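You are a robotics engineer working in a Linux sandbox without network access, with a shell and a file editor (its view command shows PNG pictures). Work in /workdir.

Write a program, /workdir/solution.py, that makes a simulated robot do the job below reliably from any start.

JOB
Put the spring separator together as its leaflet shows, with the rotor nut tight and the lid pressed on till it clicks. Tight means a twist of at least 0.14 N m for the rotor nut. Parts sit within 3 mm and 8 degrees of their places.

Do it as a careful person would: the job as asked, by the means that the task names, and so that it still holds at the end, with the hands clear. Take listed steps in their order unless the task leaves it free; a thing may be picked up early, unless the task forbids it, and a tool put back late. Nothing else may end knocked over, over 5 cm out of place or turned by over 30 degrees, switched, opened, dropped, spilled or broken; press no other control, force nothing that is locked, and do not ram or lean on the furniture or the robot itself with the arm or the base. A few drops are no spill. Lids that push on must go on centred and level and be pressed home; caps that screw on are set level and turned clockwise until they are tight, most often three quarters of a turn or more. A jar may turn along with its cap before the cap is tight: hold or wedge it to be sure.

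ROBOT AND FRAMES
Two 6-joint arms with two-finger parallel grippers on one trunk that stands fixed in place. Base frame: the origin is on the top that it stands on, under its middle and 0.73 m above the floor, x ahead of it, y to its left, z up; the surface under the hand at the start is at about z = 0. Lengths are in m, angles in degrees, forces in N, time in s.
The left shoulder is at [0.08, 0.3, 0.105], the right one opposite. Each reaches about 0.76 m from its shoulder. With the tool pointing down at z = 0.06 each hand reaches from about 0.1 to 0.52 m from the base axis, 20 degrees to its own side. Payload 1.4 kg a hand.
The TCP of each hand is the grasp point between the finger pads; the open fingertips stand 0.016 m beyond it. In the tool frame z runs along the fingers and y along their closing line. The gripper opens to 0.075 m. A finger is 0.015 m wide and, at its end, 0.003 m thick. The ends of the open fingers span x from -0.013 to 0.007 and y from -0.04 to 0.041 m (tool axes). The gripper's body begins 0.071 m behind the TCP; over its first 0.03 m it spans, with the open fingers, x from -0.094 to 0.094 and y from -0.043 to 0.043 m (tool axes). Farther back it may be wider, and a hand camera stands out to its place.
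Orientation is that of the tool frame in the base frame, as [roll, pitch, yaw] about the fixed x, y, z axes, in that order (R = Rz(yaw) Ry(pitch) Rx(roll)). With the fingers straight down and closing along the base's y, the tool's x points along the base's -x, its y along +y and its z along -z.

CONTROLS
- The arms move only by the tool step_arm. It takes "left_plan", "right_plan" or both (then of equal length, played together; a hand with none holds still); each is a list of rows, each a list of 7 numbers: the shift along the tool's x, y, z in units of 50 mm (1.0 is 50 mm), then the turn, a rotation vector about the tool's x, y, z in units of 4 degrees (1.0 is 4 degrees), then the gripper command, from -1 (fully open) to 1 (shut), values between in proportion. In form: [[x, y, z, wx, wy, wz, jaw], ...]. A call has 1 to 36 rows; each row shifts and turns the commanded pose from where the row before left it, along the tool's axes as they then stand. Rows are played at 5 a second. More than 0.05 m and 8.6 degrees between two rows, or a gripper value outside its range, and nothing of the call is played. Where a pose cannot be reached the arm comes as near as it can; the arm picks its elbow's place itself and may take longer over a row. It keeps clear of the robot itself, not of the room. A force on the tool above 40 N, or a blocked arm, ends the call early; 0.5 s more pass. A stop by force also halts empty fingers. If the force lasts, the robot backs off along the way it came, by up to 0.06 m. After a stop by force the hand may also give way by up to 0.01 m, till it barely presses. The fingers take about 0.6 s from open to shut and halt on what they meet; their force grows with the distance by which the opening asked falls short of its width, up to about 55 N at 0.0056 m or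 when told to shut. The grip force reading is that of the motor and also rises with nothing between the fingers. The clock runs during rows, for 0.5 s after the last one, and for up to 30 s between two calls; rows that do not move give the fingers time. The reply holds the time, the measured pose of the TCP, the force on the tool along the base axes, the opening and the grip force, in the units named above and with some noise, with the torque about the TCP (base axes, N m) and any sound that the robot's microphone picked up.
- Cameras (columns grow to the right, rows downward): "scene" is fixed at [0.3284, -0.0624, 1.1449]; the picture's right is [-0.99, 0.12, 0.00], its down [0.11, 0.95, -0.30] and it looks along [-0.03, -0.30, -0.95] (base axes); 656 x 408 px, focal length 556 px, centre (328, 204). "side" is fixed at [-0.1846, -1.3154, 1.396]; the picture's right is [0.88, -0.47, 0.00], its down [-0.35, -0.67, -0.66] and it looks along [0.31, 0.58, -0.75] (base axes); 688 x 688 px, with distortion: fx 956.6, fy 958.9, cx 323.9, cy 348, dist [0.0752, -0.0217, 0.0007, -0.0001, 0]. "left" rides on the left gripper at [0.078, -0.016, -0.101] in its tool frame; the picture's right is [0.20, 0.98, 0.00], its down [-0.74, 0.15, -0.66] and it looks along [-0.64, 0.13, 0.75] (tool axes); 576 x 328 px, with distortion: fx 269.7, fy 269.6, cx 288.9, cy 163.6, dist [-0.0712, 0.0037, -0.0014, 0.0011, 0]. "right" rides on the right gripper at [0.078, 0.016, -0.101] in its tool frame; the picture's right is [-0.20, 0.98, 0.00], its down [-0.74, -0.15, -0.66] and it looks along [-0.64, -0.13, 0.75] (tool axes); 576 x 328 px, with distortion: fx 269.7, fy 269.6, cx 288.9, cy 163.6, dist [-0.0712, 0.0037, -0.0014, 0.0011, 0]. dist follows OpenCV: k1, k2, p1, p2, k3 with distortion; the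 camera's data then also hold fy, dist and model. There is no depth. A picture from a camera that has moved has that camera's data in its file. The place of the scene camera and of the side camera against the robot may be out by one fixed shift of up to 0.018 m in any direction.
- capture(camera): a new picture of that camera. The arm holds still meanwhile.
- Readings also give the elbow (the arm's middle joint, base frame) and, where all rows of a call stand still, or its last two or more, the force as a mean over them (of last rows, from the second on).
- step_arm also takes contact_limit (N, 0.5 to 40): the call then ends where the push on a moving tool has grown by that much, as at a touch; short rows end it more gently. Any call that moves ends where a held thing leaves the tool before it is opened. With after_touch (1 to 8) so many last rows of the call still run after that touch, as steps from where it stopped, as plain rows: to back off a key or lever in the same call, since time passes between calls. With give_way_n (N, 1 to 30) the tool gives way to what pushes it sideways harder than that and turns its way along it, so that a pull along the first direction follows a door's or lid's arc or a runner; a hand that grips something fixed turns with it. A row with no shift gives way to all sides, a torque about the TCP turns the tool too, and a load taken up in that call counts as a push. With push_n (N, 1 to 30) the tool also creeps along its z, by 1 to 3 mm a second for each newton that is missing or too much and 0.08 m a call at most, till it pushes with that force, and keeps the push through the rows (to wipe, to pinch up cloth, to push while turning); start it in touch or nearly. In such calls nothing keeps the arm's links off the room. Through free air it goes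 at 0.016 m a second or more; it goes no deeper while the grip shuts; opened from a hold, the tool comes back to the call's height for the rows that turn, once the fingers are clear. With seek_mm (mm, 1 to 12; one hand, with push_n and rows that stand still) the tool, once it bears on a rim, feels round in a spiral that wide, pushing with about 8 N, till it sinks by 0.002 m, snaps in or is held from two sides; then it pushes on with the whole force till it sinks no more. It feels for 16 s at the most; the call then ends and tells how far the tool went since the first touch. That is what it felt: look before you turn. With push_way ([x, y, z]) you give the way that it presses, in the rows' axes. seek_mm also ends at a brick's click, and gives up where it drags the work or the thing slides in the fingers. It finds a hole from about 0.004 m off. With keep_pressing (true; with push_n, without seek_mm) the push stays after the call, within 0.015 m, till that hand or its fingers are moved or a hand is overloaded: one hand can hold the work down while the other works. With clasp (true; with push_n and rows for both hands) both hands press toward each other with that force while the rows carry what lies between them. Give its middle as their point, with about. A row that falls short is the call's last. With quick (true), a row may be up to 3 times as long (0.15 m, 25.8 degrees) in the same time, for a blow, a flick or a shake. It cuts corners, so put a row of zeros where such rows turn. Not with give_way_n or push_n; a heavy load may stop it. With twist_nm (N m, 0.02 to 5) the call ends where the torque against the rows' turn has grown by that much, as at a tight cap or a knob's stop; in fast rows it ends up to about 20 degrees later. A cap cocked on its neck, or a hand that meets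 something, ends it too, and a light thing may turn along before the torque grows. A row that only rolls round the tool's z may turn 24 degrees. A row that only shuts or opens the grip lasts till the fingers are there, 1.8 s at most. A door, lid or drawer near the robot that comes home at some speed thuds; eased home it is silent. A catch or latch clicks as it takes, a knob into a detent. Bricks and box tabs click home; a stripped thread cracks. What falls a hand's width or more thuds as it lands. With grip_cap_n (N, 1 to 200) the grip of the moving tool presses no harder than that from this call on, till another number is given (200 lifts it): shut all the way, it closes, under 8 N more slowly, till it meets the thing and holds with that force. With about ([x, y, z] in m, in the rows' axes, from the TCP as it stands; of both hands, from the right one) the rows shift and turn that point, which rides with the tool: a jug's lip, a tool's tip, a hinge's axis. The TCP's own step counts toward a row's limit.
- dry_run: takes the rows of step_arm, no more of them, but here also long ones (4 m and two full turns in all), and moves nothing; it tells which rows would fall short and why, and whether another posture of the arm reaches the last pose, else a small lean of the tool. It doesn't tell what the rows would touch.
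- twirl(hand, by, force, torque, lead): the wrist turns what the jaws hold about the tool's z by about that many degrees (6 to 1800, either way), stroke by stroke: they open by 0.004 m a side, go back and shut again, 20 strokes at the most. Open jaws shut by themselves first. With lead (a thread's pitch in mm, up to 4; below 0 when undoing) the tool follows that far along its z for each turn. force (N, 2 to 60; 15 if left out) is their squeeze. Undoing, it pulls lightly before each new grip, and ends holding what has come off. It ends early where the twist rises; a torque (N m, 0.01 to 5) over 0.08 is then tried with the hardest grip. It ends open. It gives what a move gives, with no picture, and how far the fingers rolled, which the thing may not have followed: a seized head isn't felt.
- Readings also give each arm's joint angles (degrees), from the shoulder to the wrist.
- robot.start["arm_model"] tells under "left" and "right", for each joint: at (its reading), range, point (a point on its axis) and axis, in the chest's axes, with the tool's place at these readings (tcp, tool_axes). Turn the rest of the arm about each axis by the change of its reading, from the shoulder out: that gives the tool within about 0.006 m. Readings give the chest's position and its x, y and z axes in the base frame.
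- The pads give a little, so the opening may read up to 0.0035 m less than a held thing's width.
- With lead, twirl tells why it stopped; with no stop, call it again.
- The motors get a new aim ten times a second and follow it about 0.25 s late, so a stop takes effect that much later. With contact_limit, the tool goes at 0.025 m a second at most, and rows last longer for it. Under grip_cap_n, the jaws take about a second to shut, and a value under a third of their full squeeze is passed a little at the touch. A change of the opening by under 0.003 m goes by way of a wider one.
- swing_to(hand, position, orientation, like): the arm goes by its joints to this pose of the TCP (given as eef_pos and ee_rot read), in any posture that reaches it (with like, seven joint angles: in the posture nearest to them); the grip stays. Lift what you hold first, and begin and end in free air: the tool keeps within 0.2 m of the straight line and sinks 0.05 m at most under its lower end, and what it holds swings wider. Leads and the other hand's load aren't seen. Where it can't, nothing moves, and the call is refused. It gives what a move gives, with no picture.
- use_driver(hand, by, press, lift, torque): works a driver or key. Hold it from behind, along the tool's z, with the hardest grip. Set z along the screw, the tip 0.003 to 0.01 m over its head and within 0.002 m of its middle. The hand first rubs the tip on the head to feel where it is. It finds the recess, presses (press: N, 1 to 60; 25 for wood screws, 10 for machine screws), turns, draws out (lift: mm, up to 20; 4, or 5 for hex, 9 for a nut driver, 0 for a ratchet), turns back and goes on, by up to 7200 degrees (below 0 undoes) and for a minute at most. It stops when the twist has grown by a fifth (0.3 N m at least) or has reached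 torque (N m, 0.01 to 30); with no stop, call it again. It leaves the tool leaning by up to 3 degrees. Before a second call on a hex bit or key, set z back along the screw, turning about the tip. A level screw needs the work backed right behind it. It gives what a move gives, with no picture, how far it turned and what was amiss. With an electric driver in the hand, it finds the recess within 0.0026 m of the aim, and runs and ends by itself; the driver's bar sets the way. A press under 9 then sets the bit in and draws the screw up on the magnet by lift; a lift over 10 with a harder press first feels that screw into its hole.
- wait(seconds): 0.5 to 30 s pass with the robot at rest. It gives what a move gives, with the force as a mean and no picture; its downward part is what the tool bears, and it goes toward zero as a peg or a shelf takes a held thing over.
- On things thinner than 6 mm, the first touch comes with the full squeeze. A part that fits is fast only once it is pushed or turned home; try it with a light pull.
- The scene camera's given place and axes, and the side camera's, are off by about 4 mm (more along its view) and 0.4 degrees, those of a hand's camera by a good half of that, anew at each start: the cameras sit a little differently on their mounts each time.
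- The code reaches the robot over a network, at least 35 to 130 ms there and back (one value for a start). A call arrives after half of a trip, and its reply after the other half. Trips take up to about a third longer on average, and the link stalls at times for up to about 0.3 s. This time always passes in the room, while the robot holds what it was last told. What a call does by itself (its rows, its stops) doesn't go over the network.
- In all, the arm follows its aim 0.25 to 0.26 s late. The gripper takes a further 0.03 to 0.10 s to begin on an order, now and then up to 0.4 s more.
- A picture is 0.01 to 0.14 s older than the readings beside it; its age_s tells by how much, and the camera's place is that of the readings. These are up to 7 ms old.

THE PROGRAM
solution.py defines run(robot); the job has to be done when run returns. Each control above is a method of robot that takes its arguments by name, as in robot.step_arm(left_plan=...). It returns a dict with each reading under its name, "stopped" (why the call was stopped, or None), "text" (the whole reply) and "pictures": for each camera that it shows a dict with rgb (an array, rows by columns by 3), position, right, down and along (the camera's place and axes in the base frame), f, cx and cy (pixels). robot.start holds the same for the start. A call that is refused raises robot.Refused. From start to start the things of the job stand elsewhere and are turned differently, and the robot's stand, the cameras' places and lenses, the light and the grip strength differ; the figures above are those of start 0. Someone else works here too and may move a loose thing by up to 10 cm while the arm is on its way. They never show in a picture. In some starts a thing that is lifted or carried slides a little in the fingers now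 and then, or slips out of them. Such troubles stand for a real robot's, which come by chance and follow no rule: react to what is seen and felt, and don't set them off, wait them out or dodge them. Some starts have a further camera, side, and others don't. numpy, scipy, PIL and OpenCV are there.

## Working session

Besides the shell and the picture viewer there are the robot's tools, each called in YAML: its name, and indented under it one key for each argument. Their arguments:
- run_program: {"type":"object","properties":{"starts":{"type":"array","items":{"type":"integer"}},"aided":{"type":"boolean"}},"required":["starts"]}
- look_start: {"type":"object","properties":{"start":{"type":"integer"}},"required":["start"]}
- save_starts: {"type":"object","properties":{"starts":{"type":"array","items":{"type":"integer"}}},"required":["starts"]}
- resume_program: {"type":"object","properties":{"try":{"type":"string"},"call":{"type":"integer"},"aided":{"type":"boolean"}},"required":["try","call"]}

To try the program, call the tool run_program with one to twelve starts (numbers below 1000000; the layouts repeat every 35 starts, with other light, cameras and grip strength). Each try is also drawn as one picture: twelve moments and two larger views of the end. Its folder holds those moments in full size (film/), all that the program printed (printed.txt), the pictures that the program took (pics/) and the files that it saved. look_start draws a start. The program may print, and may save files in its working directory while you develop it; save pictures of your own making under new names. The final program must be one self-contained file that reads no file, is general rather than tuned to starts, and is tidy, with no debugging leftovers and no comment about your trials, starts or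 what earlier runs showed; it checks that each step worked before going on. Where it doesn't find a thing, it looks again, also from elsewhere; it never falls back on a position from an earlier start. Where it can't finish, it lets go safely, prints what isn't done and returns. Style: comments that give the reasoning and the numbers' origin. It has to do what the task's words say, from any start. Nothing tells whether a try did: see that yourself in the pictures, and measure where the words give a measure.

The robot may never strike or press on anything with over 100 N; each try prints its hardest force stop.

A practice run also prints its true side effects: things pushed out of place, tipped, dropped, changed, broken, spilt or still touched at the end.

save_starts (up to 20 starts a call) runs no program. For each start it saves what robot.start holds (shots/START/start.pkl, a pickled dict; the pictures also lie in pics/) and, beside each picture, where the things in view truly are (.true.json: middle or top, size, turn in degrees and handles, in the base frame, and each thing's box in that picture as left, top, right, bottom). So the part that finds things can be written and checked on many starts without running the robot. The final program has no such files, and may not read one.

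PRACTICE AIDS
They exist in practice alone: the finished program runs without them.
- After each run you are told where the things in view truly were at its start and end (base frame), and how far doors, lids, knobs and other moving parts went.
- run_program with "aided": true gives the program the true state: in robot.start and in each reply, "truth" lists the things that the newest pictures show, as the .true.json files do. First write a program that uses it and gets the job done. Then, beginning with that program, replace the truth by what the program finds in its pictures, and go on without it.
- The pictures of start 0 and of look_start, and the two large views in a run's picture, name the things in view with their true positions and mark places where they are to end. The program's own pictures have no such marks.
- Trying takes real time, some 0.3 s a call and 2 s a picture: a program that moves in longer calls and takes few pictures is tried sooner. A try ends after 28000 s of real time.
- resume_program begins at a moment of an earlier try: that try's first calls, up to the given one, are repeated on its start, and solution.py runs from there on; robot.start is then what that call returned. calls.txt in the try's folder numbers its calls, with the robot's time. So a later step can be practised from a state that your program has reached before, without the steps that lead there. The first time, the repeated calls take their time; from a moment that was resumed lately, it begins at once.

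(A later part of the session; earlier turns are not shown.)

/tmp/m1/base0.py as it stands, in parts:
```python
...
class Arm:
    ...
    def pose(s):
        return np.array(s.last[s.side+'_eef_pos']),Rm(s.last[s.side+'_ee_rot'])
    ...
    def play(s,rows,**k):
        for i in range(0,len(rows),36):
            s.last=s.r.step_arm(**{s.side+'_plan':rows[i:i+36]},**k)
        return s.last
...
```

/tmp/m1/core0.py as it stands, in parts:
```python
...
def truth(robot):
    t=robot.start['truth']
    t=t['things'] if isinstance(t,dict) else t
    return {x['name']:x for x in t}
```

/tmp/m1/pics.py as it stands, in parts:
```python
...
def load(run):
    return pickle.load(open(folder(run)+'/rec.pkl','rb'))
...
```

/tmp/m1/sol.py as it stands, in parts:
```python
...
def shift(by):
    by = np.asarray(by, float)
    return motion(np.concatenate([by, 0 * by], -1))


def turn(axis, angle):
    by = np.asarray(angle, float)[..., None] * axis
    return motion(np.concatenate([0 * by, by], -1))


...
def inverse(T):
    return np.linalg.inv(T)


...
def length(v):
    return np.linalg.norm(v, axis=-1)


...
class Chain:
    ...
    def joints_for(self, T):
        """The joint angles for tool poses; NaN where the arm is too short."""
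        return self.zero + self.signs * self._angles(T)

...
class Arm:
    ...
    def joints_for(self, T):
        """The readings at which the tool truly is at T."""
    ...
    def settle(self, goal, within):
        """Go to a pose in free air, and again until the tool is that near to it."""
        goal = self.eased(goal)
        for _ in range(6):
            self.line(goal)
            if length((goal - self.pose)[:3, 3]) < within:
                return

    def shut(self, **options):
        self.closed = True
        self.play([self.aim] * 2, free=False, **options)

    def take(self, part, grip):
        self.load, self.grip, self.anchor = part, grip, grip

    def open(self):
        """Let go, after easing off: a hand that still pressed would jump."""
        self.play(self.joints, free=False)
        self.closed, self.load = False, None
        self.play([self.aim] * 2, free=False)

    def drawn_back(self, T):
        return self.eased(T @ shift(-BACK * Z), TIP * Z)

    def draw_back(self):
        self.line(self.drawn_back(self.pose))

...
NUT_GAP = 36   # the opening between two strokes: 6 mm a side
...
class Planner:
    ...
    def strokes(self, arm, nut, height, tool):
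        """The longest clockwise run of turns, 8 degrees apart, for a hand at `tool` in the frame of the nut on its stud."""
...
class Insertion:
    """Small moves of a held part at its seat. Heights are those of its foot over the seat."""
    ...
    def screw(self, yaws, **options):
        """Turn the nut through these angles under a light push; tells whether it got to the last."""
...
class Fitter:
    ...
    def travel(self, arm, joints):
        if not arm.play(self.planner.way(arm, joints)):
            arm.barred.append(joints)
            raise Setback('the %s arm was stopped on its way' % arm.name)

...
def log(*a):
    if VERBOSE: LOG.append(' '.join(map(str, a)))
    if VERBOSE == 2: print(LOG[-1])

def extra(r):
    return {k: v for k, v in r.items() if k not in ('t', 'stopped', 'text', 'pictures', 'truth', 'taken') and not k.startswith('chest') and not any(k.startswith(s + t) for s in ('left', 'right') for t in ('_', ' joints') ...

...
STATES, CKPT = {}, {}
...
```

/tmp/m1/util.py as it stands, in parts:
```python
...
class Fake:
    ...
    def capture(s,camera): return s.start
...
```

run_program:
  starts: [4,12,2]
  aided: true

```text
start 4: the program ran to its end; ended at 557 s after 305 calls; force stops 0; side effects: none; picture: runs/020_start4/film.png
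truly, at the start (base frame, m): catch cup middle [0.48, -0.317, 0.028], turned -151.0 degrees; orange rotor middle [0.174, -0.018, 0.013], turned 113.0 degrees; separator drum middle [0.344, 0.093, 0.031], turned 57.0 degrees; chute gate middle [0.151, -0.218, 0.006], turned -51.0 degrees; feed hopper middle [0.365, -0.32, 0.023], turned -103.0 degrees; rotor nut middle [0.18, -0.111, 0.007], turned -153.0 degrees; drum lid middle [0.251, -0.357, 0.014], turned -93.0 degrees; thumb nut middle [0.383, 0.283, 0.007], turned 90.0 degrees; thumb nut middle [0.373, 0.353, 0.007], turned 90.0 degrees; press bridge middle [0.463, 0.318, 0.006], turned -86.0 degrees; palm knob middle [0.283, 0.328, 0.015], turned 90.0 degrees; gate rest middle [0.238, -0.152, 0.007], turned 0.0 degrees; brass die middle [0.243, 0.473, 0.008], turned -84.0 degrees; spring separator leaflet middle [0.632, -0.122, 0.133], turned -90.0 degrees; hand press leaflet middle [0.632, 0.488, 0.133], turned -90.0 degrees; press ram middle [0.448, 0.673, 0.045], turned -95.0 degrees
truly, at the end (base frame, m): catch cup middle [0.348, -0.18, 0.034], turned 28.0 degrees; orange rotor middle [0.348, -0.082, 0.086], turned 0.0 degrees; separator drum middle [0.348, -0.113, 0.101], turned -90.0 degrees; chute gate middle [0.348, -0.15, 0.118], turned 91.0 degrees; feed hopper middle [0.365, -0.32, 0.023], turned -103.0 degrees; rotor nut middle [0.348, -0.082, 0.106], turned 180.0 degrees; drum lid middle [0.348, -0.081, 0.139], turned -109.0 degrees; brass die middle [0.243, 0.473, 0.008], turned -84.0 degrees; gate rest middle [0.238, -0.152, 0.007], turned 0.0 degrees; palm knob middle [0.283, 0.328, 0.015], turned 90.0 degrees; thumb nut middle [0.373, 0.353, 0.007], turned 90.0 degrees; thumb nut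 middle [0.383, 0.283, 0.007], turned 90.0 degrees; press bridge middle [0.463, 0.318, 0.006], turned -86.0 degrees; press ram middle [0.448, 0.673, 0.045], turned -95.0 degrees
the drum slipped out
the lid did not click
the lid did not click
the lid did not click
the lid did not click
the lid did not click
not done: ['lid', 'hopper']
calls 305 real 755 cpu 53

start 12: the program ran to its end; ended at 603 s after 323 calls; force stops 0; side effects: none; picture: runs/020_start12/film.png
truly, at the start (base frame, m): catch cup middle [0.382, -0.061, 0.028], turned -72.0 degrees; orange rotor middle [0.261, 0.117, 0.013], turned -173.0 degrees; separator drum middle [0.409, 0.072, 0.031], turned -93.0 degrees; chute gate middle [0.12, -0.099, 0.006], turned -176.0 degrees; feed hopper middle [0.043, -0.139, 0.023], turned -88.0 degrees; rotor nut middle [0.261, 0.035, 0.007], turned 46.0 degrees; drum lid middle [0.148, 0.006, 0.014], turned -120.0 degrees; thumb nut middle [0.333, 0.333, 0.007], turned 90.0 degrees; press bridge middle [0.413, 0.368, 0.006], turned -86.0 degrees; thumb nut middle [0.323, 0.403, 0.007], turned 90.0 degrees; palm knob middle [0.233, 0.378, 0.015], turned 90.0 degrees; spring separator leaflet middle [0.579, -0.069, 0.133], turned -91.0 degrees; hand press leaflet middle [0.582, 0.538, 0.133], turned -90.0 degrees; gate rest middle [0.188, -0.102, 0.007], turned 0.0 degrees; brass die middle [0.193, 0.523, 0.008], turned -84.0 degrees; return spring middle [0.308, 0.688, 0.025], turned 90.0 degrees
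truly, at the end (base frame, m): catch cup middle [0.298, -0.131, 0.034], turned -44.0 degrees; separator drum middle [0.298, -0.063, 0.101], turned -90.0 degrees; chute gate middle [0.297, -0.098, 0.118], turned 90.0 degrees; feed hopper middle [0.043, -0.139, 0.023], turned -88.0 degrees; drum lid middle [0.298, -0.031, 0.139], turned 164.0 degrees; brass die middle [0.193, 0.523, 0.008], turned -84.0 degrees; palm knob middle [0.233, 0.378, 0.015], turned 90.0 degrees; gate rest middle [0.188, -0.102, 0.007], turned 0.0 degrees; thumb nut middle [0.323, 0.403, 0.007], turned 90.0 degrees; thumb nut middle [0.333, 0.333, 0.007], turned 90.0 degrees; return spring middle [0.308, 0.688, 0.025], turned 90.0 degrees; press bridge middle [0.413, 0.368, 0.006], turned -86.0 degrees; return spring middle [0.293, 0.758, 0.025], turned 160.0 degrees; press ram middle [0.398, 0.723, 0.045], turned -95.0 degrees; spring separator leaflet middle [0.579, -0.069, 0.133], turned -91.0 degrees
the rotor nut slipped out
the rotor nut slipped out
the rotor nut slipped out
the lid did not click
the lid did not click
the lid did not click
not done: ['lid', 'hopper']
calls 323 real 775 cpu 45

start 2: the program ran to its end; ended at 943 s after 476 calls; force stops 0; side effects: none; picture: runs/020_start2/film.png
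truly, at the start (base frame, m): catch cup middle [0.431, -0.157, 0.028], turned -112.0 degrees; orange rotor middle [0.221, 0.039, 0.013], turned -125.0 degrees; separator drum middle [0.355, 0.103, 0.031], turned 101.0 degrees; chute gate middle [0.437, -0.27, 0.006], turned -15.0 degrees; feed hopper middle [0.115, -0.133, 0.023], turned 135.0 degrees; rotor nut middle [0.25, -0.267, 0.007], turned 15.0 degrees; drum lid middle [0.338, -0.307, 0.014], turned -65.0 degrees; thumb nut middle [0.383, 0.283, 0.007], turned 90.0 degrees; thumb nut middle [0.373, 0.353, 0.007], turned 90.0 degrees; press bridge middle [0.463, 0.318, 0.006], turned -86.0 degrees; palm knob middle [0.283, 0.328, 0.015], turned 90.0 degrees; gate rest middle [0.238, -0.152, 0.007], turned 0.0 degrees; brass die middle [0.243, 0.473, 0.008], turned -84.0 degrees; spring separator leaflet middle [0.632, -0.122, 0.133], turned -90.0 degrees; hand press leaflet middle [0.632, 0.488, 0.133], turned -90.0 degrees; return spring middle [0.358, 0.638, 0.025], turned 90.0 degrees
truly, at the end (base frame, m): catch cup middle [0.348, -0.181, 0.034], turned -127.0 degrees; orange rotor middle [0.348, -0.082, 0.086], turned -179.0 degrees; separator drum middle [0.198, -0.272, 0.031], turned -60.0 degrees; chute gate middle [0.437, -0.27, 0.006], turned -15.0 degrees; feed hopper middle [0.115, -0.133, 0.023], turned 135.0 degrees; rotor nut middle [0.348, -0.082, 0.106], turned 108.0 degrees; drum lid middle [0.338, -0.307, 0.014], turned -65.0 degrees; brass die middle [0.243, 0.473, 0.008], turned -84.0 degrees; gate rest middle [0.238, -0.152, 0.007], turned 0.0 degrees; palm knob middle [0.283, 0.328, 0.015], turned 90.0 degrees; thumb nut middle [0.373, 0.353, 0.007], turned 90.0 degrees;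 return spring middle [0.358, 0.638, 0.025], turned 90.0 degrees; thumb nut middle [0.383, 0.283, 0.007], turned 90.0 degrees; press bridge middle [0.463, 0.318, 0.006], turned -86.0 degrees; press ram middle [0.448, 0.673, 0.045], turned -95.0 degrees
the rotor nut slipped out
the rotor nut is nowhere to be seen
the rotor nut is nowhere to be seen
the rotor nut is nowhere to be seen
the rotor nut slipped out
the drum wants a second look
not done: ['drum', 'chute gate', 'lid', 'hopper']
calls 476 real 1110 cpu 71
```

```bash
cd /workdir; cat > dev/lg.sh <<'EOF'
#!/bin/bash
# lg.sh RUN START from-pattern lines width exclude
grep -v "^way\|^CKPT\|^\[${6:+\\|$6}" /workdir/runs/$(printf %03d $1)_start$2/log.txt | sed -n "/$3/,\$p" | head -${4:-40} | sed 's/  */ /g; s/np.float64//g; s/array//g; s/; the commanded pose.*open/ open/; s/\[ /[/g; s/ \]/]/g' | cut -c1-${5:-170}
EOF
dev/lg.sh 20 4 "ERRAND right lid" 30 170 "^look"; dev/lg.sh 20 12 "ERRAND right lid" 30 170 "^look\|hover"
```

```text
ERRAND right lid seat w 32 gap 48 down 0.92 t 519.7
 track base share 0.28 merit 0.32 chi 12.1
 track gate rest share 0.57 merit 0.32 chi 9.3
shut [0.16 0.66 -0.8 0.19 -0.04 -0.15] 31.3 [0.33 -1.01 -0.67 0.01 -0.03 -0.34]
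 track base share 0.18 merit 0.32 chi 22.3
 load lid merit 0.66 share 0.73 chi 3.7 off anchor [-0.63 -0.32 0.09 0.32 -0.23 -0.2] open 31.3
 track rotor share 0.22 merit 0.32 chi 3.3
 load lid merit 0.68 share 0.74 chi 3.2 off anchor [-0.63 -0.28 -0.01 0.3 -0.21 -0.19] open 31.3
 hover 22.0 [0.37 0.19 22.31 0.02 0.04 -0.01] F [0.8 1.9 1.2] M [-0.08 0.02 0.06] lag [-0.02 0.03 -0.06 0.03 -0.02 -0.01] open 31.3
 hover 14.2 [0.19 -0.02 12.44 -0.28 0.31 0.02] F [2.5 3. 1.7] M [-0.04 0.05 -0.02] lag [-0.02 0.12 -0.05 0.05 -0.03 -0.02] open 31.3
 track rotor nut share 0.16 merit 0.24 chi 0.6
 load lid merit 0.67 share 0.73 chi 3.2 off anchor [-0.65 -0.28 -0.04 0.29 -0.26 -0.19] open 31.3
 hover 10.7 [-0.15 -0.36 10.43 -0.16 0.16 0.08] F [3.2 1.5 1.8] M [-0.03 0.03 -0.03] lag [-0.01 0.05 -0.05 0.07 -0.02 -0.03] open 31.3
 hover 9.2 [-0.4 0.24 8.38 0.09 -0.2 -0.09] F [4.1 3.1 2.1] M [-0.04 0.06 0.03] lag [0.04 -0.08 0.16 -0.14 0.05 0.06] open 31.3
 down [0.36 0.17 3.05 -0.04 -0.02 0.04] F [1. 1. 0.7] M [-0.04 0.02 -0.01] lag [-0.01 0.11 -0.21 0.12 0.01 -0.07] open 31.3
 press 5.0 [-0.25 -0.67 0.59 -0.38 0.18 -0.06] F [0. 0.6 3.3] M [0.03 -0.03 0.01] lag [0.03 -1.04 -0.89 -0.47 -0.07 0.04] open 31.3
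 press 8.0 [-0.08 -0.6 -0.21 -0.33 0.26 -0.12] F [1. 0.9 9.1] M [0.03 -0.09 0.04] lag [-0.04 -1.69 -2.04 -0.3 -0.26 0.08] open 31.3
 press 11.0 [-0.49 -0.05 -0.57 -0.17 -0.05 0.01] F [0.9 1.1 13.4] M [0.01 0.05 0.03] lag [0.15 -2.73 -2.4 -0.9 -0.25 0.08] open 31.3
REPLY None {'heard': 'snap'} open 31.3
 press 14.0 [-0.68 -0.56 -1.78 -0.25 -0. -0.09] F [-2.9 -2.7 12.1] M [0.2 -0.17 0.02] lag [0.13 -3.52 -2.87 -1.27 -0.28 0.15] open 31.3
 press 17.0 [-0.56 -0.64 -2.14 0.01 -0.15 -0.09] F [-0.9 -1.4 17.7] M [0.1 -0.04 0.01] lag [0.08 -4.55 -3.34 -1.72 -0.45 0.12] open 31.3
 press 20.0 [-0.27 -0.84 -2.72 0.09 -0.2 -0.09] F [-2.3 -1.5 19.] M [0.02 -0.01 -0.02] lag [0.01 -5.4 -3.84 -2.2 -0.62 0.06] open 31.3
 press 24.0 [-0.73 -1.66 -6.94 -0.55 0.27 -0.16] F [-1.9 -1. 22.3] M [0.17 -0.17 -0.07] lag [0.02 -5.83 -4.73 -2.34 -0.71 0.11] open 31.3
 press 28.0 [-1.08 -1.52 -8.97 -0.16 -0.05 -0.19] F [-4. -2.4 27.5] M [0.2 -0.21 0.] lag [0.08 -7.32 -5.36 -2.75 -0.79 0.21] open 31.3
seated lid [-1.08 -1.52 -8.97 -0.16 -0.05 -0.19]
released lid [0.1 -0.04 0.15 0.03 0.15 0.01]
SETBACK the lid did not click
SETBACK the lid did not click
SETBACK the lid did not click
SETBACK the lid did not click
ERRAND right lid seat w 32 gap 48 down 0.97 t 557.6
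 track base share 0.16 merit 0.31 chi 7.5
shut [-1.13 -0.27 0.55 0.08 -0.23 -0.05] 31.0 [-0.87 -0.29 1.01 -0.02 -0.53 -0.04]
 load lid merit 0.68 share 0.74 chi 4.1 off anchor [0.52 0.83 0.19 -0.04 0.01 -0.37] open 31.0
 load lid merit 0.73 share 0.74 chi 4.4 off anchor [0.55 0.84 0.12 0.05 0.04 -0.43] open 31.0
 load lid merit 0.71 share 0.74 chi 4.3 off anchor [0.54 0.82 0.11 0.03 0.02 -0.41] open 31.0
 down [-0.95 0.01 2.16 0.02 -0.05 -0.08] F [0.6 1. -0.3] M [-0.01 0.05 0.01] lag [0.16 0.11 -0.02 -0.08 0.11 0.21] open 31.0
 press 5.0 [-1.06 -0.17 0.56 -0.24 -0.19 -0.08] F [-1.3 -1. 2.2] M [0.01 0.01 0.] lag [0.18 -0.81 -1.13 -0.11 0.08 0.24] open 31.0
 press 8.0 [-1.13 -0.18 0.15 -0.07 -0.1 -0.08] F [0.7 1.3 9.7] M [-0.05 0.07 0.01] lag [0.2 -1.7 -1.75 -0.18 0.1 0.25] open 31.0
REPLY None {'heard': 'snap'} open 31.0
 press 11.0 [-1.08 -0.6 -1.45 -0.03 0.04 -0.05] F [4.7 2.7 13.1] M [0.03 0.26 -0.06] lag [0.18 -2.67 -1.74 -0.75 0.01 0.24] open 31.0
 press 14.0 [-0.78 -0.41 -1.95 -0.11 -0.01 -0.15] F [-0.6 -1.5 13.4] M [0.04 -0.09 -0.05] lag [0.12 -3.24 -2.79 -0.47 -0.02 0.28] open 31.0
 press 17.0 [-0.99 -0.58 -2.25 0.06 0.09 -0.15] F [0.3 0.9 17.1] M [-0.12 0.06 -0.01] lag [0.17 -4.18 -3.12 -0.79 0.01 0.33] open 31.0
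 press 20.0 [-1.28 -0.63 -2.76 0.24 0.18 -0.04] F [-2.8 -3.1 16.3] M [-0.04 0.04 -0.04] lag [0.22 -5.1 -3.41 -1.24 0.02 0.28] open 31.0
 press 24.0 [-1.24 -1.88 -4.57 -0.02 0.03 -0.05] F [-0.5 -1.3 23.3] M [-0.04 0.01 0.05] lag [0.32 -6.01 -4.01 -1.37 0.02 0.38] open 31.0
 press 28.0 [0.03 -1.2 -8.55 -0.29 -0.11 -0.15] F [-2.7 -2.3 24.5] M [0.04 -0.08 -0.02] lag [0.07 -6.71 -4.59 -1.58 -0.06 0.25] open 31.0
seated lid [0.03 -1.2 -8.55 -0.29 -0.11 -0.15]
released lid [-0.75 -0.34 0.07 0.03 0.05 -0.01]
SETBACK the lid did not click
SETBACK the lid did not click
SETBACK the lid did not click
```

```bash
cd /workdir; dev/lg.sh 20 2 "ERRAND right rotor nut" 45 150 "^look\|hover\|track"; echo; dev/lg.sh 20 12 "ERRAND right rotor nut" 40 150 "^look\|hover\|track"
```

```text
ERRAND right rotor nut seat w 24.2 gap 40.2 down 0.97 t 136.4
shut [0.87 0.29 0.1 0.08 0.52 0.06] 23.2 [0.3 0.84 0.55 0.16 0.43 0.07]
 load rotor nut merit 0.70 share 0.45 chi 1.7 off anchor [-0.37 0.41 -0.17 -0.1 0.05 -0.04] open 23.2
 load rotor nut merit 0.56 share 0.45 chi 1.7 off anchor [-0.31 0.48 -0.13 -0.15 0.54 -0.02] open 23.2
 load rotor nut merit 0.53 share 0.45 chi 1.2 off anchor [-0.31 0.39 -0.15 0.07 0.27 -0.14] open 23.2
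 down [0.01 1.05 6.25 0.34 0.06 0.08] F [1.1 1.5 0.8] M [-0.02 -0.14 0.] lag [0.02 0.16 -0.41 0.58 -0.13 -0.05] open 23.2
 twist 56 [1.06 -0.51 5.82 0.51 0.23 0.3] F [-2.7 -2.5 -0.6] M [0.12 -0.02 0.07] lag [-0.38 -1.14 0.44 -0.86 -0.61 -0.59] open 23.6
seated rotor nut [1.06 -0.51 5.82 0.51 0.23 0.3]
released rotor nut [-0.52 0.22 5.82 -0.24 0.25 -0.01]
tighten 224 24 -0.9914448613738104
 twist 40 [-0.93 -0.94 1.9 -0.65 -0.09 0.27] F [0.5 0. 3.4] M [0.11 -0.13 0.04] lag [0.21 -0.15 -0.88 0.73 0.34 -0.02] open 23.9
 twist 40 [-0.08 -0.95 2.27 -0.25 -0.19 0.52] F [6.6 4.1 4.2] M [-0.02 -0.06 0.03] lag [0.11 -0.58 -0.25 0.07 0.41 -0.37] open 23.9
REPLY stopped in row 24 (right hand): the torque grew by the amount asked open 23.599999999999998
 twist 40 [0.66 -0.92 0.82 -0. 0.03 2.59] F [-3.5 -2.3 -0.3] M [-0.15 0.12 0.02] lag [0. 0. 0. 0. 0. 0.] open 23.6
 twist 41 [0.38 -0.9 0.67 -0.18 -0.11 0.46] F [-0.8 -0.9 1.5] M [0.13 -0.12 0.01] lag [-0.01 -0.61 -0.36 0.16 -0.16 -0.53] open 23.6
 twist 40 [0.65 -0.89 0.66 -0.26 -0.12 0.54] F [-0.8 -0.8 1.7] M [0.16 -0.18 -0.01] lag [-0.03 -0.51 -0.54 0.3 -0.14 -0.64] open 23.6
 twist 39 [0.4 -0.87 0.75 -0.34 -0.12 0.52] F [-1.7 -1.9 0.4] M [0.23 -0.24 0.] lag [0.01 -0.42 -0.69 0.45 -0.13 -0.58] open 23.6
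 twist 38 [0.66 -0.89 0.69 -0.52 -0.03 0.49] F [0.5 -1.1 1.9] M [0.16 -0.26 0.08] lag [-0.07 -0.21 -0.95 0.69 -0.21 -0.63] open 23.6
 twist 37 [0.87 -0.91 0.72 -0.51 -0.05 0.69] F [0.5 0.3 2.9] M [0.08 -0.11 0.04] lag [-0.09 -0.23 -0.94 0.67 -0.21 -0.85] open 23.6
 twist 35 [1.24 -0.95 0.62 -0.58 -0.13 0.46] F [-0.4 -0.3 2.3] M [0.14 -0.27 0.06] lag [-0.11 -0.17 -1.01 0.77 -0.13 -0.64] open 23.6
 twist 34 [1.26 -0.82 0.48 -0.48 -0.05 0.67] F [1.1 0.8 3.8] M [0.04 -0.15 0.04] lag [-0.16 -0.25 -0.88 0.59 -0.22 -0.91] open 23.6
 twist 40 [-1.77 -1.24 0.38 -0.44 -0.18 0.49] F [1.3 0.1 1.8] M [0.09 0.01 0.06] lag [0.36 -0.46 -0.47 0.41 0.43 -0.09] open 23.6
 twist 40 [0.48 -0.96 2.49 -0.58 0.48 0.24] F [2.4 1.3 4.4] M [-0.01 -0.1 0.04] lag [-0.29 -0.12 -0.85 0.62 -0.22 -0.48] open 23.6
REPLY stopped in row 24 (right hand): the torque grew by the amount asked open 23.599999999999998
 twist 40 [-0.88 -1.28 2.11 -0.73 0.32 6.65] F [-0.7 -0.2 0.5] M [-0.08 0.04 -0.03] lag [0. 0. 0. 0. 0. 0.] open 23.6
 twist 45 [-0.58 -1.09 1.83 -0.49 0.21 0.71] F [2.7 1.2 3.7] M [-0.02 0.08 0.07] lag [0.01 -0.28 -0.78 0.61 -0.41 -0.78] open 23.6
 twist 44 [-0.44 -1.09 1.86 -0.46 0.2 0.81] F [2. 1.5 2.9] M [-0.05 0.05 0.04] lag [-0.01 -0.3 -0.83 0.62 -0.42 -0.89] open 23.6
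 twist 43 [-0.3 -1.06 1.83 -0.34 0.2 0.92] F [2.3 1.6 4.4] M [-0.09 -0.03 0.06] lag [-0.04 -0.42 -0.63 0.41 -0.45 -1.03] open 23.6
 twist 42 [-0.47 -0.96 1.82 -0.41 0.2 0.9] F [0.2 -0.2 2.8] M [0.04 -0.13 0.04] lag [-0.01 -0.33 -0.78 0.53 -0.44 -0.97] open 23.6
 twist 41 [-1.37 -0.86 2. -0.28 0.13 0.8] F [1.8 0.2 2.9] M [0.06 0.09 0.06] lag [0.15 -0.48 -0.6 0.4 -0.4 -0.72] open 23.6
 twist 39 [-0.89 -0.87 2.11 -0.56 0.22 0.66] F [-2.3 -1.4 1.1] M [0.25 -0.25 0.04] lag [0.05 -0.16 -1.05 0.81 -0.45 -0.68] open 23.6
 twist 38 [-1.05 -0.88 1.99 -0.44 0.13 0.66] F [0.5 0.6 2.8] M [0. 0.09 0.07] lag [0.1 -0.31 -0.78 0.57 -0.39 -0.62] open 23.6
 twist 40 [-0.79 -0.92 1.98 -0.16 0. 0.65] F [5.5 4.2 4.8] M [0.04 -0.07 0.09] lag [0.12 -0.65 -0.19 0.01 0.19 -0.49] open 23.6
REPLY stopped in row 22 (right hand): the torque grew by the amount asked open 23.599999999999998
 twist 40 [0.18 -1.01 0.79 -0.54 0.77 25.19] F [-0.5 0.2 0.1] M [-0.1 0.03 0.01] lag [0. 0. 0. 0. 0. 0.] open 23.6
 twist 64 [-0.56 -0.72 0.53 -0.07 0.36 0.09] F [2.4 1.4 3.1] M [-0.05 0.08 0.01] lag [-0.12 -0.55 -0.38 0.28 -0.57 -0.24] open 23.6
 twist 63 [-0.2 -0.92 0.54 -0.11 0.34 0.07] F [0.7 0.4 3.3] M [0.11 -0.04 0.03] lag [-0.16 -0.52 -0.49 0.37 -0.53 -0.27] open 23.6
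 twist 62 [0.09 -0.98 0.55 -0.17 0.3 0.46] F [-1.1 -1.3 1.8] M [0.11 -0.1 0.04] lag [-0.16 -0.46 -0.58 0.38 -0.49 -0.66] open 23.6
 twist 60 [-0.52 -0.72 0.55 -0.22 0.28 0.54] F [0.6 0. 1.9] M [0.22 -0.07 0.05] lag [-0.04 -0.44 -0.62 0.42 -0.46 -0.63] open 23.6
 twist 59 [-0.35 -0.8 0.46 -0.25 0.3 0.12] F [0.6 -0.3 1.3] M [0.17 -0.04 0.04] lag [-0.08 -0.42 -0.63 0.48 -0.44 -0.25] open 23.6
 twist 58 [-0.34 -0.8 0.47 -0.3 0.28 0.2] F [-1. -0.8 1.3] M [0.25 -0.13 0.03] lag [-0.06 -0.37 -0.71 0.55 -0.42 -0.32] open 23.6
 twist 57 [-0.15 -0.93 0.55 -0.36 0.35 0.29] F [-1. -1.4 1.6] M [0.21 -0.19 0.05] lag [-0.12 -0.29 -0.85 0.67 -0.47 -0.46] open 23.6
 twist 40 [0.08 -1.12 0.46 -0.26 0.02 0.23] F [-6.3 -3.3 -0.1] M [0.05 -0.09 0.07] lag [-0.02 -0.58 -0.41 0.32 -0.27 -0.32] open 23.6
REPLY stopped in row 24 (right hand): the torque grew by the amount asked open 23.599999999999998
 twist 40 [0.05 -1.25 1.83 -0.43 0.07 13.73] F [-1.5 -0.9 0.] M [-0.09 0.03 -0.04] lag [0. 0. 0. 0. 0. 0.] open 23.6

ERRAND right rotor nut seat w 24.2 gap 40.2 down 1.00 t 125.3
shut [0.1 0.83 0.01 -0.13 -0.23 -0.09] 23.8 [0.72 0.39 -0.12 -0.13 -0.03 0.01]
 load rotor nut merit 0.61 share 0.24 chi 4.3 off anchor [0.52 0.67 0.47 0.08 0.23 -0.18] open 23.8
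 load rotor nut merit 0.57 share 0.48 chi 5.5 off anchor [0.59 0.62 0.57 -0.16 0.51 -0.17] open 23.8
 load rotor nut merit 0.55 share 0.48 chi 4.2 off anchor [0.55 0.64 0.44 -0.09 -0.35 -0.17] open 23.8
 down [0.57 0.15 9.97 -0.24 -0.14 0.05] F [2.4 2. 3.9] M [0. 0.08 -0.03] lag [0.12 0.1 -1.11 0.94 0.27 0.07] open 23.8
 rubbed [-1.58 0.69 5.63 0.22 0.48 -0.27] F [1.9 3.2 1.9] M [-0.07 0.16 -0.04] lag [-0. 0.16 -0.3 0.53 -0.36 0.25] open 23.8
 twist -72 [-0.22 0.67 4.41 0.3 -0.16 0.23] F [2.3 0.4 2.3] M [-0.11 -0.03 0.06] lag [-0.01 -0.3 -0.59 0.14 0.82 -0.25] open 24.0
seated rotor nut [-0.22 0.67 4.41 0.3 -0.16 0.23]
released rotor nut [-0.6 0.71 4.71 0.1 0.46 -0.01]
tighten 256 24 -1.0
 twist 40 [0.45 -0.64 0.64 -0.52 0.09 0.37] F [-1.2 -1.2 0.8] M [0.1 -0.16 0.06] lag [-0.12 -0.15 -0.82 0.38 0.46 -0.52] open 23.8
 twist 40 [0.38 -0.48 0.74 -0.42 -0.11 0.57] F [2.4 0.4 3.7] M [-0.01 -0.14 0.11] lag [-0.01 -0.17 -0.83 0.32 0.65 -0.6] open 23.8
 twist 40 [-1.08 -0.71 1.36 -0.12 0.29 0.66] F [5.5 4.9 4.2] M [-0.09 0.06 0.09] lag [0.03 -0.52 -0.34 -0.15 0.26 -0.66] open 23.8
 twist 40 [-1.36 -0.86 1.99 -0.51 0.28 0.27] F [4.3 3.1 2.1] M [0.14 -0.14 0.09] lag [0.07 -0.22 -0.72 0.32 0.26 -0.22] open 23.8
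 twist 40 [-0.29 -0.46 1.77 -0.22 0.49 0.26] F [-0.8 -1.6 1.1] M [0.05 -0.09 0.08] lag [-0.21 -0.45 -0.35 -0.12 0.05 -0.49] open 23.8
 twist 40 [1.95 -0.56 1.35 -0.22 -0.21 0.37] F [3.1 1.3 3.6] M [0. -0.11 0.02] lag [-0.21 -0.44 -0.51 0.06 0.75 -0.61] open 23.5
 twist 40 [0.27 -0.6 0.71 -0.32 0.19 0.37] F [2.7 1.3 2.8] M [0.01 -0.11 0.09] lag [-0.14 -0.35 -0.56 0.1 0.35 -0.54] open 23.8
 twist 40 [0.53 -0.4 1.17 -0.02 0.39 0.26] F [2.2 3.1 3.] M [-0.08 -0.01 0.1] lag [-0.29 -0.64 -0.01 -0.45 0.17 -0.57] open 23.8
 twist 40 [0.21 -0.2 -0.05 -0.62 0.09 0.37] F [5.5 4.3 4.9] M [-0.17 0.04 0.08] lag [-0.09 0.05 -1.04 0.51 0.45 -0.48] open 23.8
 twist 40 [2.46 -0.07 0.35 -0.04 0.02 1.17] F [5.2 5.2 3.5] M [-0.2 0.06 0.12] lag [-0.41 -0.39 -0.46 -0.22 0.53 -1.6] open 24.0
REPLY stopped in row 17 (right hand): the held thing left the tool open 0.0
SETBACK the rotor nut slipped out
search scene rotor nut [0.31 0.28] [252. 11. 0.]
search side rotor nut [] None
search right rotor nut [0.23 0.2 0.18] [487. 383. 0.]
search seat rotor nut merit 0.51 share 1.00
tighten 256 24 -1.0
REPLY stopped in row 17 (right hand): the held thing left the tool open 2.4
SETBACK the rotor nut slipped out
search scene rotor nut [0.34 0.32 0.3] [252. 11. 0.]
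search side rotor nut [] None
search right rotor nut [0.25 0.21 0.19 0.16] [485. 344. 0.]
search seat rotor nut merit 0.47 share 1.00
tighten 256 24 -1.0
REPLY stopped in row 17 (right hand): the held thing left the tool open 0.0
SETBACK the rotor nut slipped out
search scene rotor nut [0.36 0.34 0.31] [263. -159. 0.]
search side rotor nut [] None
search right rotor nut [0.21 0.18] [488. 427. -0.]
```

```bash
cd /workdir; for s in 4 2 1; do echo $s $(grep -c "torque grew" runs/019_start$s/log.txt) $(grep -c "twist" runs/019_start$s/log.txt); done; grep -A1 -m1 "does not come tight" runs/019_start4/log.txt; dev/lg.sh 20 4 "^tighten " 40 150 "^look\|hover\|track" | sed -n '/^tightened/q;p' | tail -12; cat /tmp/mock.txt
cat > dev/exp5.py <<'EOF'
def main(robot, f):
    w = f.world; arm, nut = w.main, w.nut; arm.closed = False
    grasp = [g for g in nut.grasps if g.cost == 0 and g.pose[2, 2] < -0.999][0]
    yaws = f.planner.strokes(arm, nut, 2, grasp.pose)
    tools = nut.place @ shift(2 * Z) @ turn(Z, yaws) @ grasp.pose
    arm.gap = NUT_GAP
    f.travel(arm, arm.joints_for(arm.drawn_back(tools[0])))
    for limit in (0.2, 0.2, 0.3, None, None):
        arm.settle(tools[0], 1.5); arm.shut(grip_cap_n=200); arm.take(nut, inverse(grasp.pose))
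        log('LIMIT', limit, arm.reply['right_gripper_force'], truth(robot.capture(camera='right'), 'rotor nut', 'orange rotor'))
        job = Insertion(w, arm, turn(Z, yaws[0]))
        if limit: job.screw(yaws[:-2], twist_nm=limit)
        else:
            for y in yaws[0] - np.array([2, 4, 6, 8, 11, 15, 20, 28, 36]): job.screw([y] * 2)
        log(truth(robot.capture(camera='right'), 'rotor nut', 'orange rotor'))
        arm.open()
        arm.play(arm.joints_for(tools[length((tools - arm.pose)[:, :3, 0]).argmin()::-1]))
    arm.draw_back()
EOF
```

```text
4 0 30
2 0 24
1 0 61
SETBACK the nut does not come tight
CKPT 187
 twist 24 [0.99 0.9 1.68 -0.17 -0.14 0.2] F [1.8 0.6 4.8] M [-0.05 0.07 0.06] lag [-0.11 -0.22 -0.94 0.24 -0.51 -0.33] open 23.8
 twist 22 [0.95 0.82 1.61 0.04 -0.11 -0.] F [3.3 0.9 3.8] M [-0.03 0.1 0.05] lag [-0.11 -0.49 -0.64 -0.01 -0.5 -0.12] open 23.8
 twist 21 [0.64 0.57 1.62 0.06 -0.09 -0.1] F [1. 0.3 2.4] M [-0.02 0.07 0.07] lag [-0.06 -0.57 -0.55 -0.04 -0.52 0.03] open 23.8
 twist 20 [0.67 0.62 1.53 -0.03 -0.08 0.3] F [-0.4 0. 1.2] M [0.07 -0.06 0.02] lag [-0.09 -0.41 -0.74 0.07 -0.55 -0.4] open 23.8
 twist 19 [0.64 0.59 1.55 0.08 0.05 0.] F [-1.3 -0.2 1.6] M [0.02 -0.02 0.03] lag [-0.14 -0.61 -0.48 -0.13 -0.65 -0.15] open 23.8
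 twist 18 [0.57 0.55 1.55 -0.11 -0.04 0.4] F [0.3 -0.1 2.1] M [0.12 -0.15 0.03] lag [-0.11 -0.34 -0.85 0.17 -0.6 -0.52] open 23.8
 twist 16 [0.54 0.52 1.57 0. 0.09 0.] F [-0.7 -1.2 2.3] M [0.05 -0.1 0.01] lag [-0.15 -0.56 -0.54 -0.06 -0.7 -0.16] open 23.8
 twist 24 [0.21 0.69 1.35 -0.09 0.25 0.5] F [1. -0.2 1.] M [-0.07 -0.04 0.1] lag [-0.18 -0.33 -0.59 -0.21 0.25 -0.68] open 23.8
 twist 24 [-0.15 0.69 0.58 0.21 -0.15 0.99] F [-2.3 -2.2 0.6] M [0.04 -0.09 0.16] lag [0.09 -0.51 -0.38 -0.51 0.68 -0.9] open 24.1
 twist 24 [1.12 0.73 0.51 0.32 -0.34 1.1] F [1.6 -0.1 2.3] M [0.08 -0.07 0.17] lag [-0.01 -0.59 -0.55 -0.27 -0.24 -1.11] open 23.8
 twist 23 [0.84 0.69 0.53 0.52 -0.33 2.] F [3. 0.8 3.8] M [-0.04 0.09 0.31] lag [0.03 -0.66 -0.47 -0.48 -0.22 -1.98] open 23.8
 twist 21 [1.52 0.79 0.53 0.43 -0.22 2.4] F [0.8 -0.4 1.6] M [0.04 -0.08 0.33] lag [-0.15 -0.51 -0.65 -0.37 -0.33 -2.56] open 23.8
not done: []
0 calls 197 t 396.0 cpu 43 | catcup rotsea rotnut chugat> drusea chugat lidsea hopsea | ['tighten 200 -48 -0.9914448613738104']
not done: []
1 calls 197 t 389.0 cpu 40 | catcup rotsea rotnut drusea chugat> chugat lidsea hopsea | ['tighten 248 8 -1.0']
not done: []
2 calls 207 t 405.0 cpu 33 | catcup rotsea rotnut dru[> drusea chugat> chugat lidsea hopsea | ['tighten 248 8 -1.0']
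not done: []
3 calls 196 t 382.0 cpu 38 | catcup rotsea rotnut drusea chugat> chugat lidsea hopsea | ['tighten 256 16 -1.0']
not done: []
4 calls 197 t 396.0 cpu 15 | catcup rotsea rotnut dru[20> drusea chugat lidsea hopsea | ['tighten 248 8 -1.0']
not done: []
5 calls 196 t 378.0 cpu 31 | catcup rotsea rotnut drusea chugat> chugat lidsea hopsea | ['tighten 256 16 -1.0']
not done: []
6 calls 209 t 407.0 cpu 40 | catcup rotsea rotnut dru[20> drusea chugat> chugat lidsea hopsea | ['tighten 248 8 -1.0']
not done: []
7 calls 186 t 376.0 cpu 10 | catcup rotsea rotnut drusea chugat lidsea hopsea | ['tighten 200 -48 -0.9914448613738104']
not done: []
8 calls 185 t 350.0 cpu 11 | catcup rotsea rotnut drusea chugat lidsea hopsea | ['tighten 256 16 -1.0']
not done: []
9 calls 214 t 404.0 cpu 45 | catcup rotsea rotnut dru[> drusea chugat> chugat lidsea hopsea | ['tighten 256 16 -1.0']
there is no clear way for the right arm
there is no clear way for the right arm
there is no clear way for the right arm
there is no clear way for the right arm
not done: []
10 calls 210 t 419.0 cpu 45 | catcup rotsea rotnut dru[17> drusea drusea drusea drusea drusea chugat> chugat lidsea hopsea | ['tighten 256 16 -1.0']
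not done: []
12 calls 185 t 358.0 cpu 12 | catcup rotsea rotnut drusea chugat lidsea hopsea | ['tighten 256 16 -1.0']
not done: []
13 calls 197 t 386.0 cpu 32 | catcup rotsea rotnut drusea chugat> chugat lidsea hopsea | ['tighten 248 8 -1.0']
there is no clear way for the right arm
there is no clear way for the right arm
there is no clear way for the right arm
there is no clear way for the right arm
there is no clear way for the right arm
there is no clear way for the right arm
Traceback (most recent call last):
  File "/tmp/m1/mock.py", line 36, in go
    sol.main(r,f)
    ~~~~~~~~^^^^^
  File "/workdir/dev/sol.py", line 1968, in main
    fitter.park(fitter.world.main)
    ~~~~~~~~~~~^^^^^^^^^^^^^^^^^^^
  File "/workdir/dev/sol.py", line 1679, in park
    self.travel(arm, np.r_[swing if arm is self.world.main else outward, DRAWN_IN, 0])
    ~~~~~~~~~~~^^^^^^^^^^^^^^^^^^^^^^^^^^^^^^^^^^^^^^^^^^^^^^^^^^^^^^^^^^^^^^^^^^^^^^^
  File "/workdir/dev/sol.py", line 1672, in travel
    if not arm.play(self.planner.way(arm, joints)):
                    ~~~~~~~~~~~~~~~~^^^^^^^^^^^^^
  File "/workdir/dev/sol.py", line 1317, in way
    raise Setback('there is no clear way for the %s arm' % arm.name)
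sol.Setback: there is no clear way for the right arm

14 calls 156 t 314.0 cpu 129 | catcup rotsea rotnut drusea chugat> chugat chugat chugat chugat chugat> chugat> | ['tighten 256 16 -1.0']
not done: []
15 calls 227 t 455.0 cpu 50 | catcup rotsea rotnutL> rotnutL> rotnut rotnut dru[> drusea chugat> chugat lidsea hopsea | ['tighten 248 8 -1.0']
not done: []
16 calls 185 t 354.0 cpu 10 | catcup rotsea rotnut drusea chugat lidsea hopsea | ['tighten 248 16 -0.9914448613738104']
not done: []
17 calls 186 t 362.0 cpu 10 | catcup rotsea rotnut drusea chugat lidsea hopsea | ['tighten 256 16 -1.0']
there is no way to grasp the chute gate
there is no way to grasp the chute gate
there is no way to grasp the chute gate
there is no way to grasp the chute gate
there is no way to grasp the chute gate
there is no way to grasp the chute gate
not done: ['chute gate', 'lid', 'hopper']
18 calls 136 t 288.0 cpu 190 | catcup rotsea rotnut drusea | ['tighten 216 -32 -0.9914448613738104']
not done: []
19 calls 197 t 388.0 cpu 59 | catcup rotsea rotnut drusea chugat> chugat lidsea hopsea | ['tighten 240 0 -1.0']
not done: []
20 calls 208 t 401.0 cpu 31 | hop[> catcup rotsea rotnut drusea chugat> chugat lidsea hopsea | ['tighten 232 -8 -1.0']
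not done: []
21 calls 192 t 371.0 cpu 16 | catcup rotsea rotnut drusea chugat lidsea hopsea | ['tighten 248 16 -0.9914448613738104']
not done: []
22 calls 196 t 375.0 cpu 34 | catcup rotsea rotnut drusea chugat> chugat lidsea hopsea | ['tighten 248 0 -0.9914448613738104']
not done: []
23 calls 186 t 366.0 cpu 12 | catcup rotsea rotnut drusea chugat lidsea hopsea | ['tighten 248 8 -1.0']
not done: []
24 calls 204 t 405.0 cpu 15 | catcup rotsea rotnut dru[24> drusea chugat lidsea hopsea | ['tighten 240 0 -1.0']
not done: []
25 calls 186 t 366.0 cpu 13 | catcup rotsea rotnut drusea chugat lidsea hopsea | ['tighten 232 -8 -1.0']
not done: []
26 calls 185 t 355.0 cpu 10 | catcup rotsea rotnut drusea chugat lidsea hopsea | ['tighten 248 8 -1.0']
not done: []
27 calls 186 t 364.0 cpu 12 | catcup rotsea rotnut drusea chugat lidsea hopsea | ['tighten 248 16 -0.9914448613738104']
```

```bash
cd /workdir; cp dev/sol.py /tmp/sol_plain.py; echo "RESUME = ('/workdir/runs/019_start4', 187)" > /tmp/res.py; cat src/p[0-9]*.py /tmp/res.py dev/exp5.py > solution.py; cat > dev/resume.sh <<'EOF'
#!/bin/bash
# resume.sh FOLDER N [extra.py]: only solution.py is changed
cd /workdir; echo "RESUME = ('/workdir/runs/$1', $2)" > /tmp/res.py; cat src/p[0-9]*.py /tmp/res.py $3 > solution.py
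EOF
```

```text
(no output)
```

resume_program:
  try: "019_start4"
  call: 187
  aided: true

```text
start 4: the program ran to its end; ended at 464 s after 8 calls; force stops 0; side effects: none; picture: runs/021_start4/film.png
truly, at the start (base frame, m): catch cup middle [0.48, -0.317, 0.028], turned -151.0 degrees; orange rotor middle [0.174, -0.018, 0.013], turned 113.0 degrees; separator drum middle [0.344, 0.093, 0.031], turned 57.0 degrees; chute gate middle [0.151, -0.218, 0.006], turned -51.0 degrees; feed hopper middle [0.365, -0.32, 0.023], turned -103.0 degrees; rotor nut middle [0.18, -0.111, 0.007], turned -153.0 degrees; drum lid middle [0.251, -0.357, 0.014], turned -93.0 degrees; thumb nut middle [0.383, 0.283, 0.007], turned 90.0 degrees; thumb nut middle [0.373, 0.353, 0.007], turned 90.0 degrees; press bridge middle [0.463, 0.318, 0.006], turned -86.0 degrees; palm knob middle [0.283, 0.328, 0.015], turned 90.0 degrees; gate rest middle [0.238, -0.152, 0.007], turned 0.0 degrees; brass die middle [0.243, 0.473, 0.008], turned -84.0 degrees; spring separator leaflet middle [0.632, -0.122, 0.133], turned -90.0 degrees; hand press leaflet middle [0.632, 0.488, 0.133], turned -90.0 degrees; press ram middle [0.448, 0.673, 0.045], turned -95.0 degrees
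truly, at the end (base frame, m): catch cup middle [0.348, -0.181, 0.034], turned 29.0 degrees; orange rotor middle [0.348, -0.082, 0.086], turned -1.0 degrees; separator drum middle [0.344, 0.093, 0.031], turned 57.0 degrees; chute gate middle [0.151, -0.218, 0.006], turned -51.0 degrees; feed hopper middle [0.365, -0.32, 0.023], turned -103.0 degrees; rotor nut middle [0.348, -0.082, 0.106], turned -179.0 degrees; drum lid middle [0.251, -0.357, 0.014], turned -93.0 degrees; gate rest middle [0.238, -0.152, 0.007], turned 0.0 degrees; spring separator leaflet middle [0.632, -0.122, 0.133], turned -90.0 degrees; palm knob middle [0.283, 0.328, 0.015], turned 90.0 degrees; thumb nut middle [0.383, 0.283, 0.007], turned 90.0 degrees; thumb nut middle [0.373, 0.353, 0.007], turned 90.0 degrees; brass die middle [0.243, 0.473, 0.008], turned -84.0 degrees; press bridge middle [0.463, 0.318, 0.006], turned -86.0 degrees
Traceback (most recent call last):
  File "solution.py", line 2055, in run
    main(robot, fitter)
    ~~~~^^^^^^^^^^^^^^^
  File "solution.py", line 2072, in main
    if limit: job.screw(yaws[:-2], twist_nm=limit)
              ~~~~~~~~~^^^^^^^^^^^^^^^^^^^^^^^^^^^
  File "solution.py", line 1636, in screw
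    done = self.arm.play(path + self.arm.springs(-2.5 * Z), free=False, **options)
  File "solution.py", line 817, in play
    raise Setback('the %s slipped out' % part.name)
<run_path>.Setback: the rotor nut slipped out

calls 195 real 15 cpu 2
```

```bash
cd /workdir; dev/lg.sh 21 4 "" 20 250; tail -12 runs/021_start4/calls.txt | cut -c1-250; python3 - <<'EOF'
import pickle
s,c=pickle.load(open('/workdir/runs/019_start4/rec.pkl','rb'))
print([(i,k.get('grip_cap_n'),r.get('right_gripper_force'),r.get('right_opening')) for i,(n,k,r) in enumerate(c) if n=='step_arm' and 'grip_cap_n' in k][:14])
EOF
```

```text
184 441.2 s step_arm
185 448.0 s step_arm
186 449.7 s step_arm
187 449.8 s capture
188 453.4 s step_arm
189 455.2 s step_arm
190 456.4 s step_arm
191 456.4 s capture
192 460.4 s step_arm
193 461.1 s step_arm
194 462.3 s step_arm
195 464.1 s step_arm
[(22, 200, 51.6, 0.0531), (46, 200, 52.0, 0.0186), (76, 200, 52.8, 0.0238), (87, 25, 27.0, 0.0241), (95, 25, 24.6, 0.0238), (96, 25, 24.2, 0.0238), (101, 25, 25.0, 0.0238), (102, 25, 24.6, 0.0235), (108, 25, 25.1, 0.0238), (109, 25, 25.3, 0.0235), (114, 25, 25.2, 0.0238), (115, 25, 25.3, 0.0238), (120, 25, 25.5, 0.0238), (121, 25, 25.2, 0.0235)]sed: -e expression #1, char 0: no previous regular expression
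```

```bash
cd /workdir; dev/lg.sh 21 4 "." 8 250; python3 - <<'EOF'
import pickle
s,c=pickle.load(open('/workdir/runs/021_start4/rec.pkl','rb'))
for n,k,r in c[188:]:
    if n=='step_arm': print({a:b for a,b in k.items() if a!='right_plan'},len(k['right_plan']),r['text'][:100].replace('\n',' '),r['right_gripper_force'],r['right_ft_torque'],r['right_joint angles'])
s,c=pickle.load(open('/workdir/runs/020_start4/rec.pkl','rb'))
for i,(n,k,r) in enumerate(c):
    if n=='step_arm' and r['right_ft_torque'][2]>0.15 and 'grip_cap_n' in k: print(i,{a:b for a,b in k.items() if a!='right_plan'},r['right_gripper_force'],r['right_ft_torque'])
EOF
```

```text
LIMIT 0.2 52.6 [('rotor', ([348., -82., 86.]), -1.0, 0), ('r nut', ([348., -82., 106.]), -179.0, 0)]
REPLY stopped in row 15 (right hand): the held thing left the tool open 0.0
Traceback (most recent call last):
 File "solution.py", line 2055, in run
 main(robot, fitter)
 ~~~~^^^^^^^^^^^^^^^
 File "solution.py", line 2072, in main
 if limit: job.screw(yaws[:-2], twist_nm=limit)
{} 6 t: 455.2 left_eef_pos: [0.1151, 0.1493, 0.1871] left_ee_rot: [-179.8, 25.1, 110.1] left_ft_force: [0 0.0 [0.0, -0.02, 0.03] [42.5, 16.1, 0.0, 87.0, 77.7, 89.1, -116.4]
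{'grip_cap_n': 200} 2 t: 456.4 left_eef_pos: [0.1151, 0.1493, 0.1871] left_ee_rot: [-179.8, 25.1, 110.1] left_ft_force: [0 52.6 [0.01, -0.01, 0.0] [42.5, 16.1, 0.0, 87.0, 77.7, 89.1, -116.4]
{'twist_nm': 0.2} 29 t: 460.4 left_eef_pos: [0.1149, 0.1492, 0.1871] left_ee_rot: [-179.8, 25.1, 110.0] left_ft_force: [0 40.0 [0.06, -0.02, -0.03] [39.6, 29.5, 0.0, 67.4, 78.2, 87.2, -24.2]
{} 1 t: 461.1 left_eef_pos: [0.115, 0.1492, 0.1871] left_ee_rot: [-179.8, 25.1, 110.1] left_ft_force: [0. 39.8 [0.08, 0.0, 0.0] [39.6, 29.5, 0.0, 67.5, 78.6, 87.2, -24.2]
{} 2 t: 462.3 left_eef_pos: [0.115, 0.1492, 0.1871] left_ee_rot: [-179.8, 25.1, 110.1] left_ft_force: [-0 0.1 [0.06, 0.04, 0.01] [39.6, 29.6, 0.0, 67.4, 79.4, 87.3, -24.2]
{} 6 t: 464.1 left_eef_pos: [0.115, 0.1492, 0.1871] left_ee_rot: [-179.8, 25.1, 110.1] left_ft_force: [0. 0.1 [0.03, 0.0, -0.03] [39.5, 29.6, 0.0, 60.3, 86.8, 87.6, -24.3]
174 {'twist_nm': 0.12, 'grip_cap_n': 25} 24.9 [0.04, -0.09, 0.16]
175 {'grip_cap_n': 200} 50.7 [0.08, -0.07, 0.17]
176 {'grip_cap_n': 200} 50.8 [-0.04, 0.09, 0.31]
177 {'grip_cap_n': 200} 50.8 [0.04, -0.08, 0.33]
```

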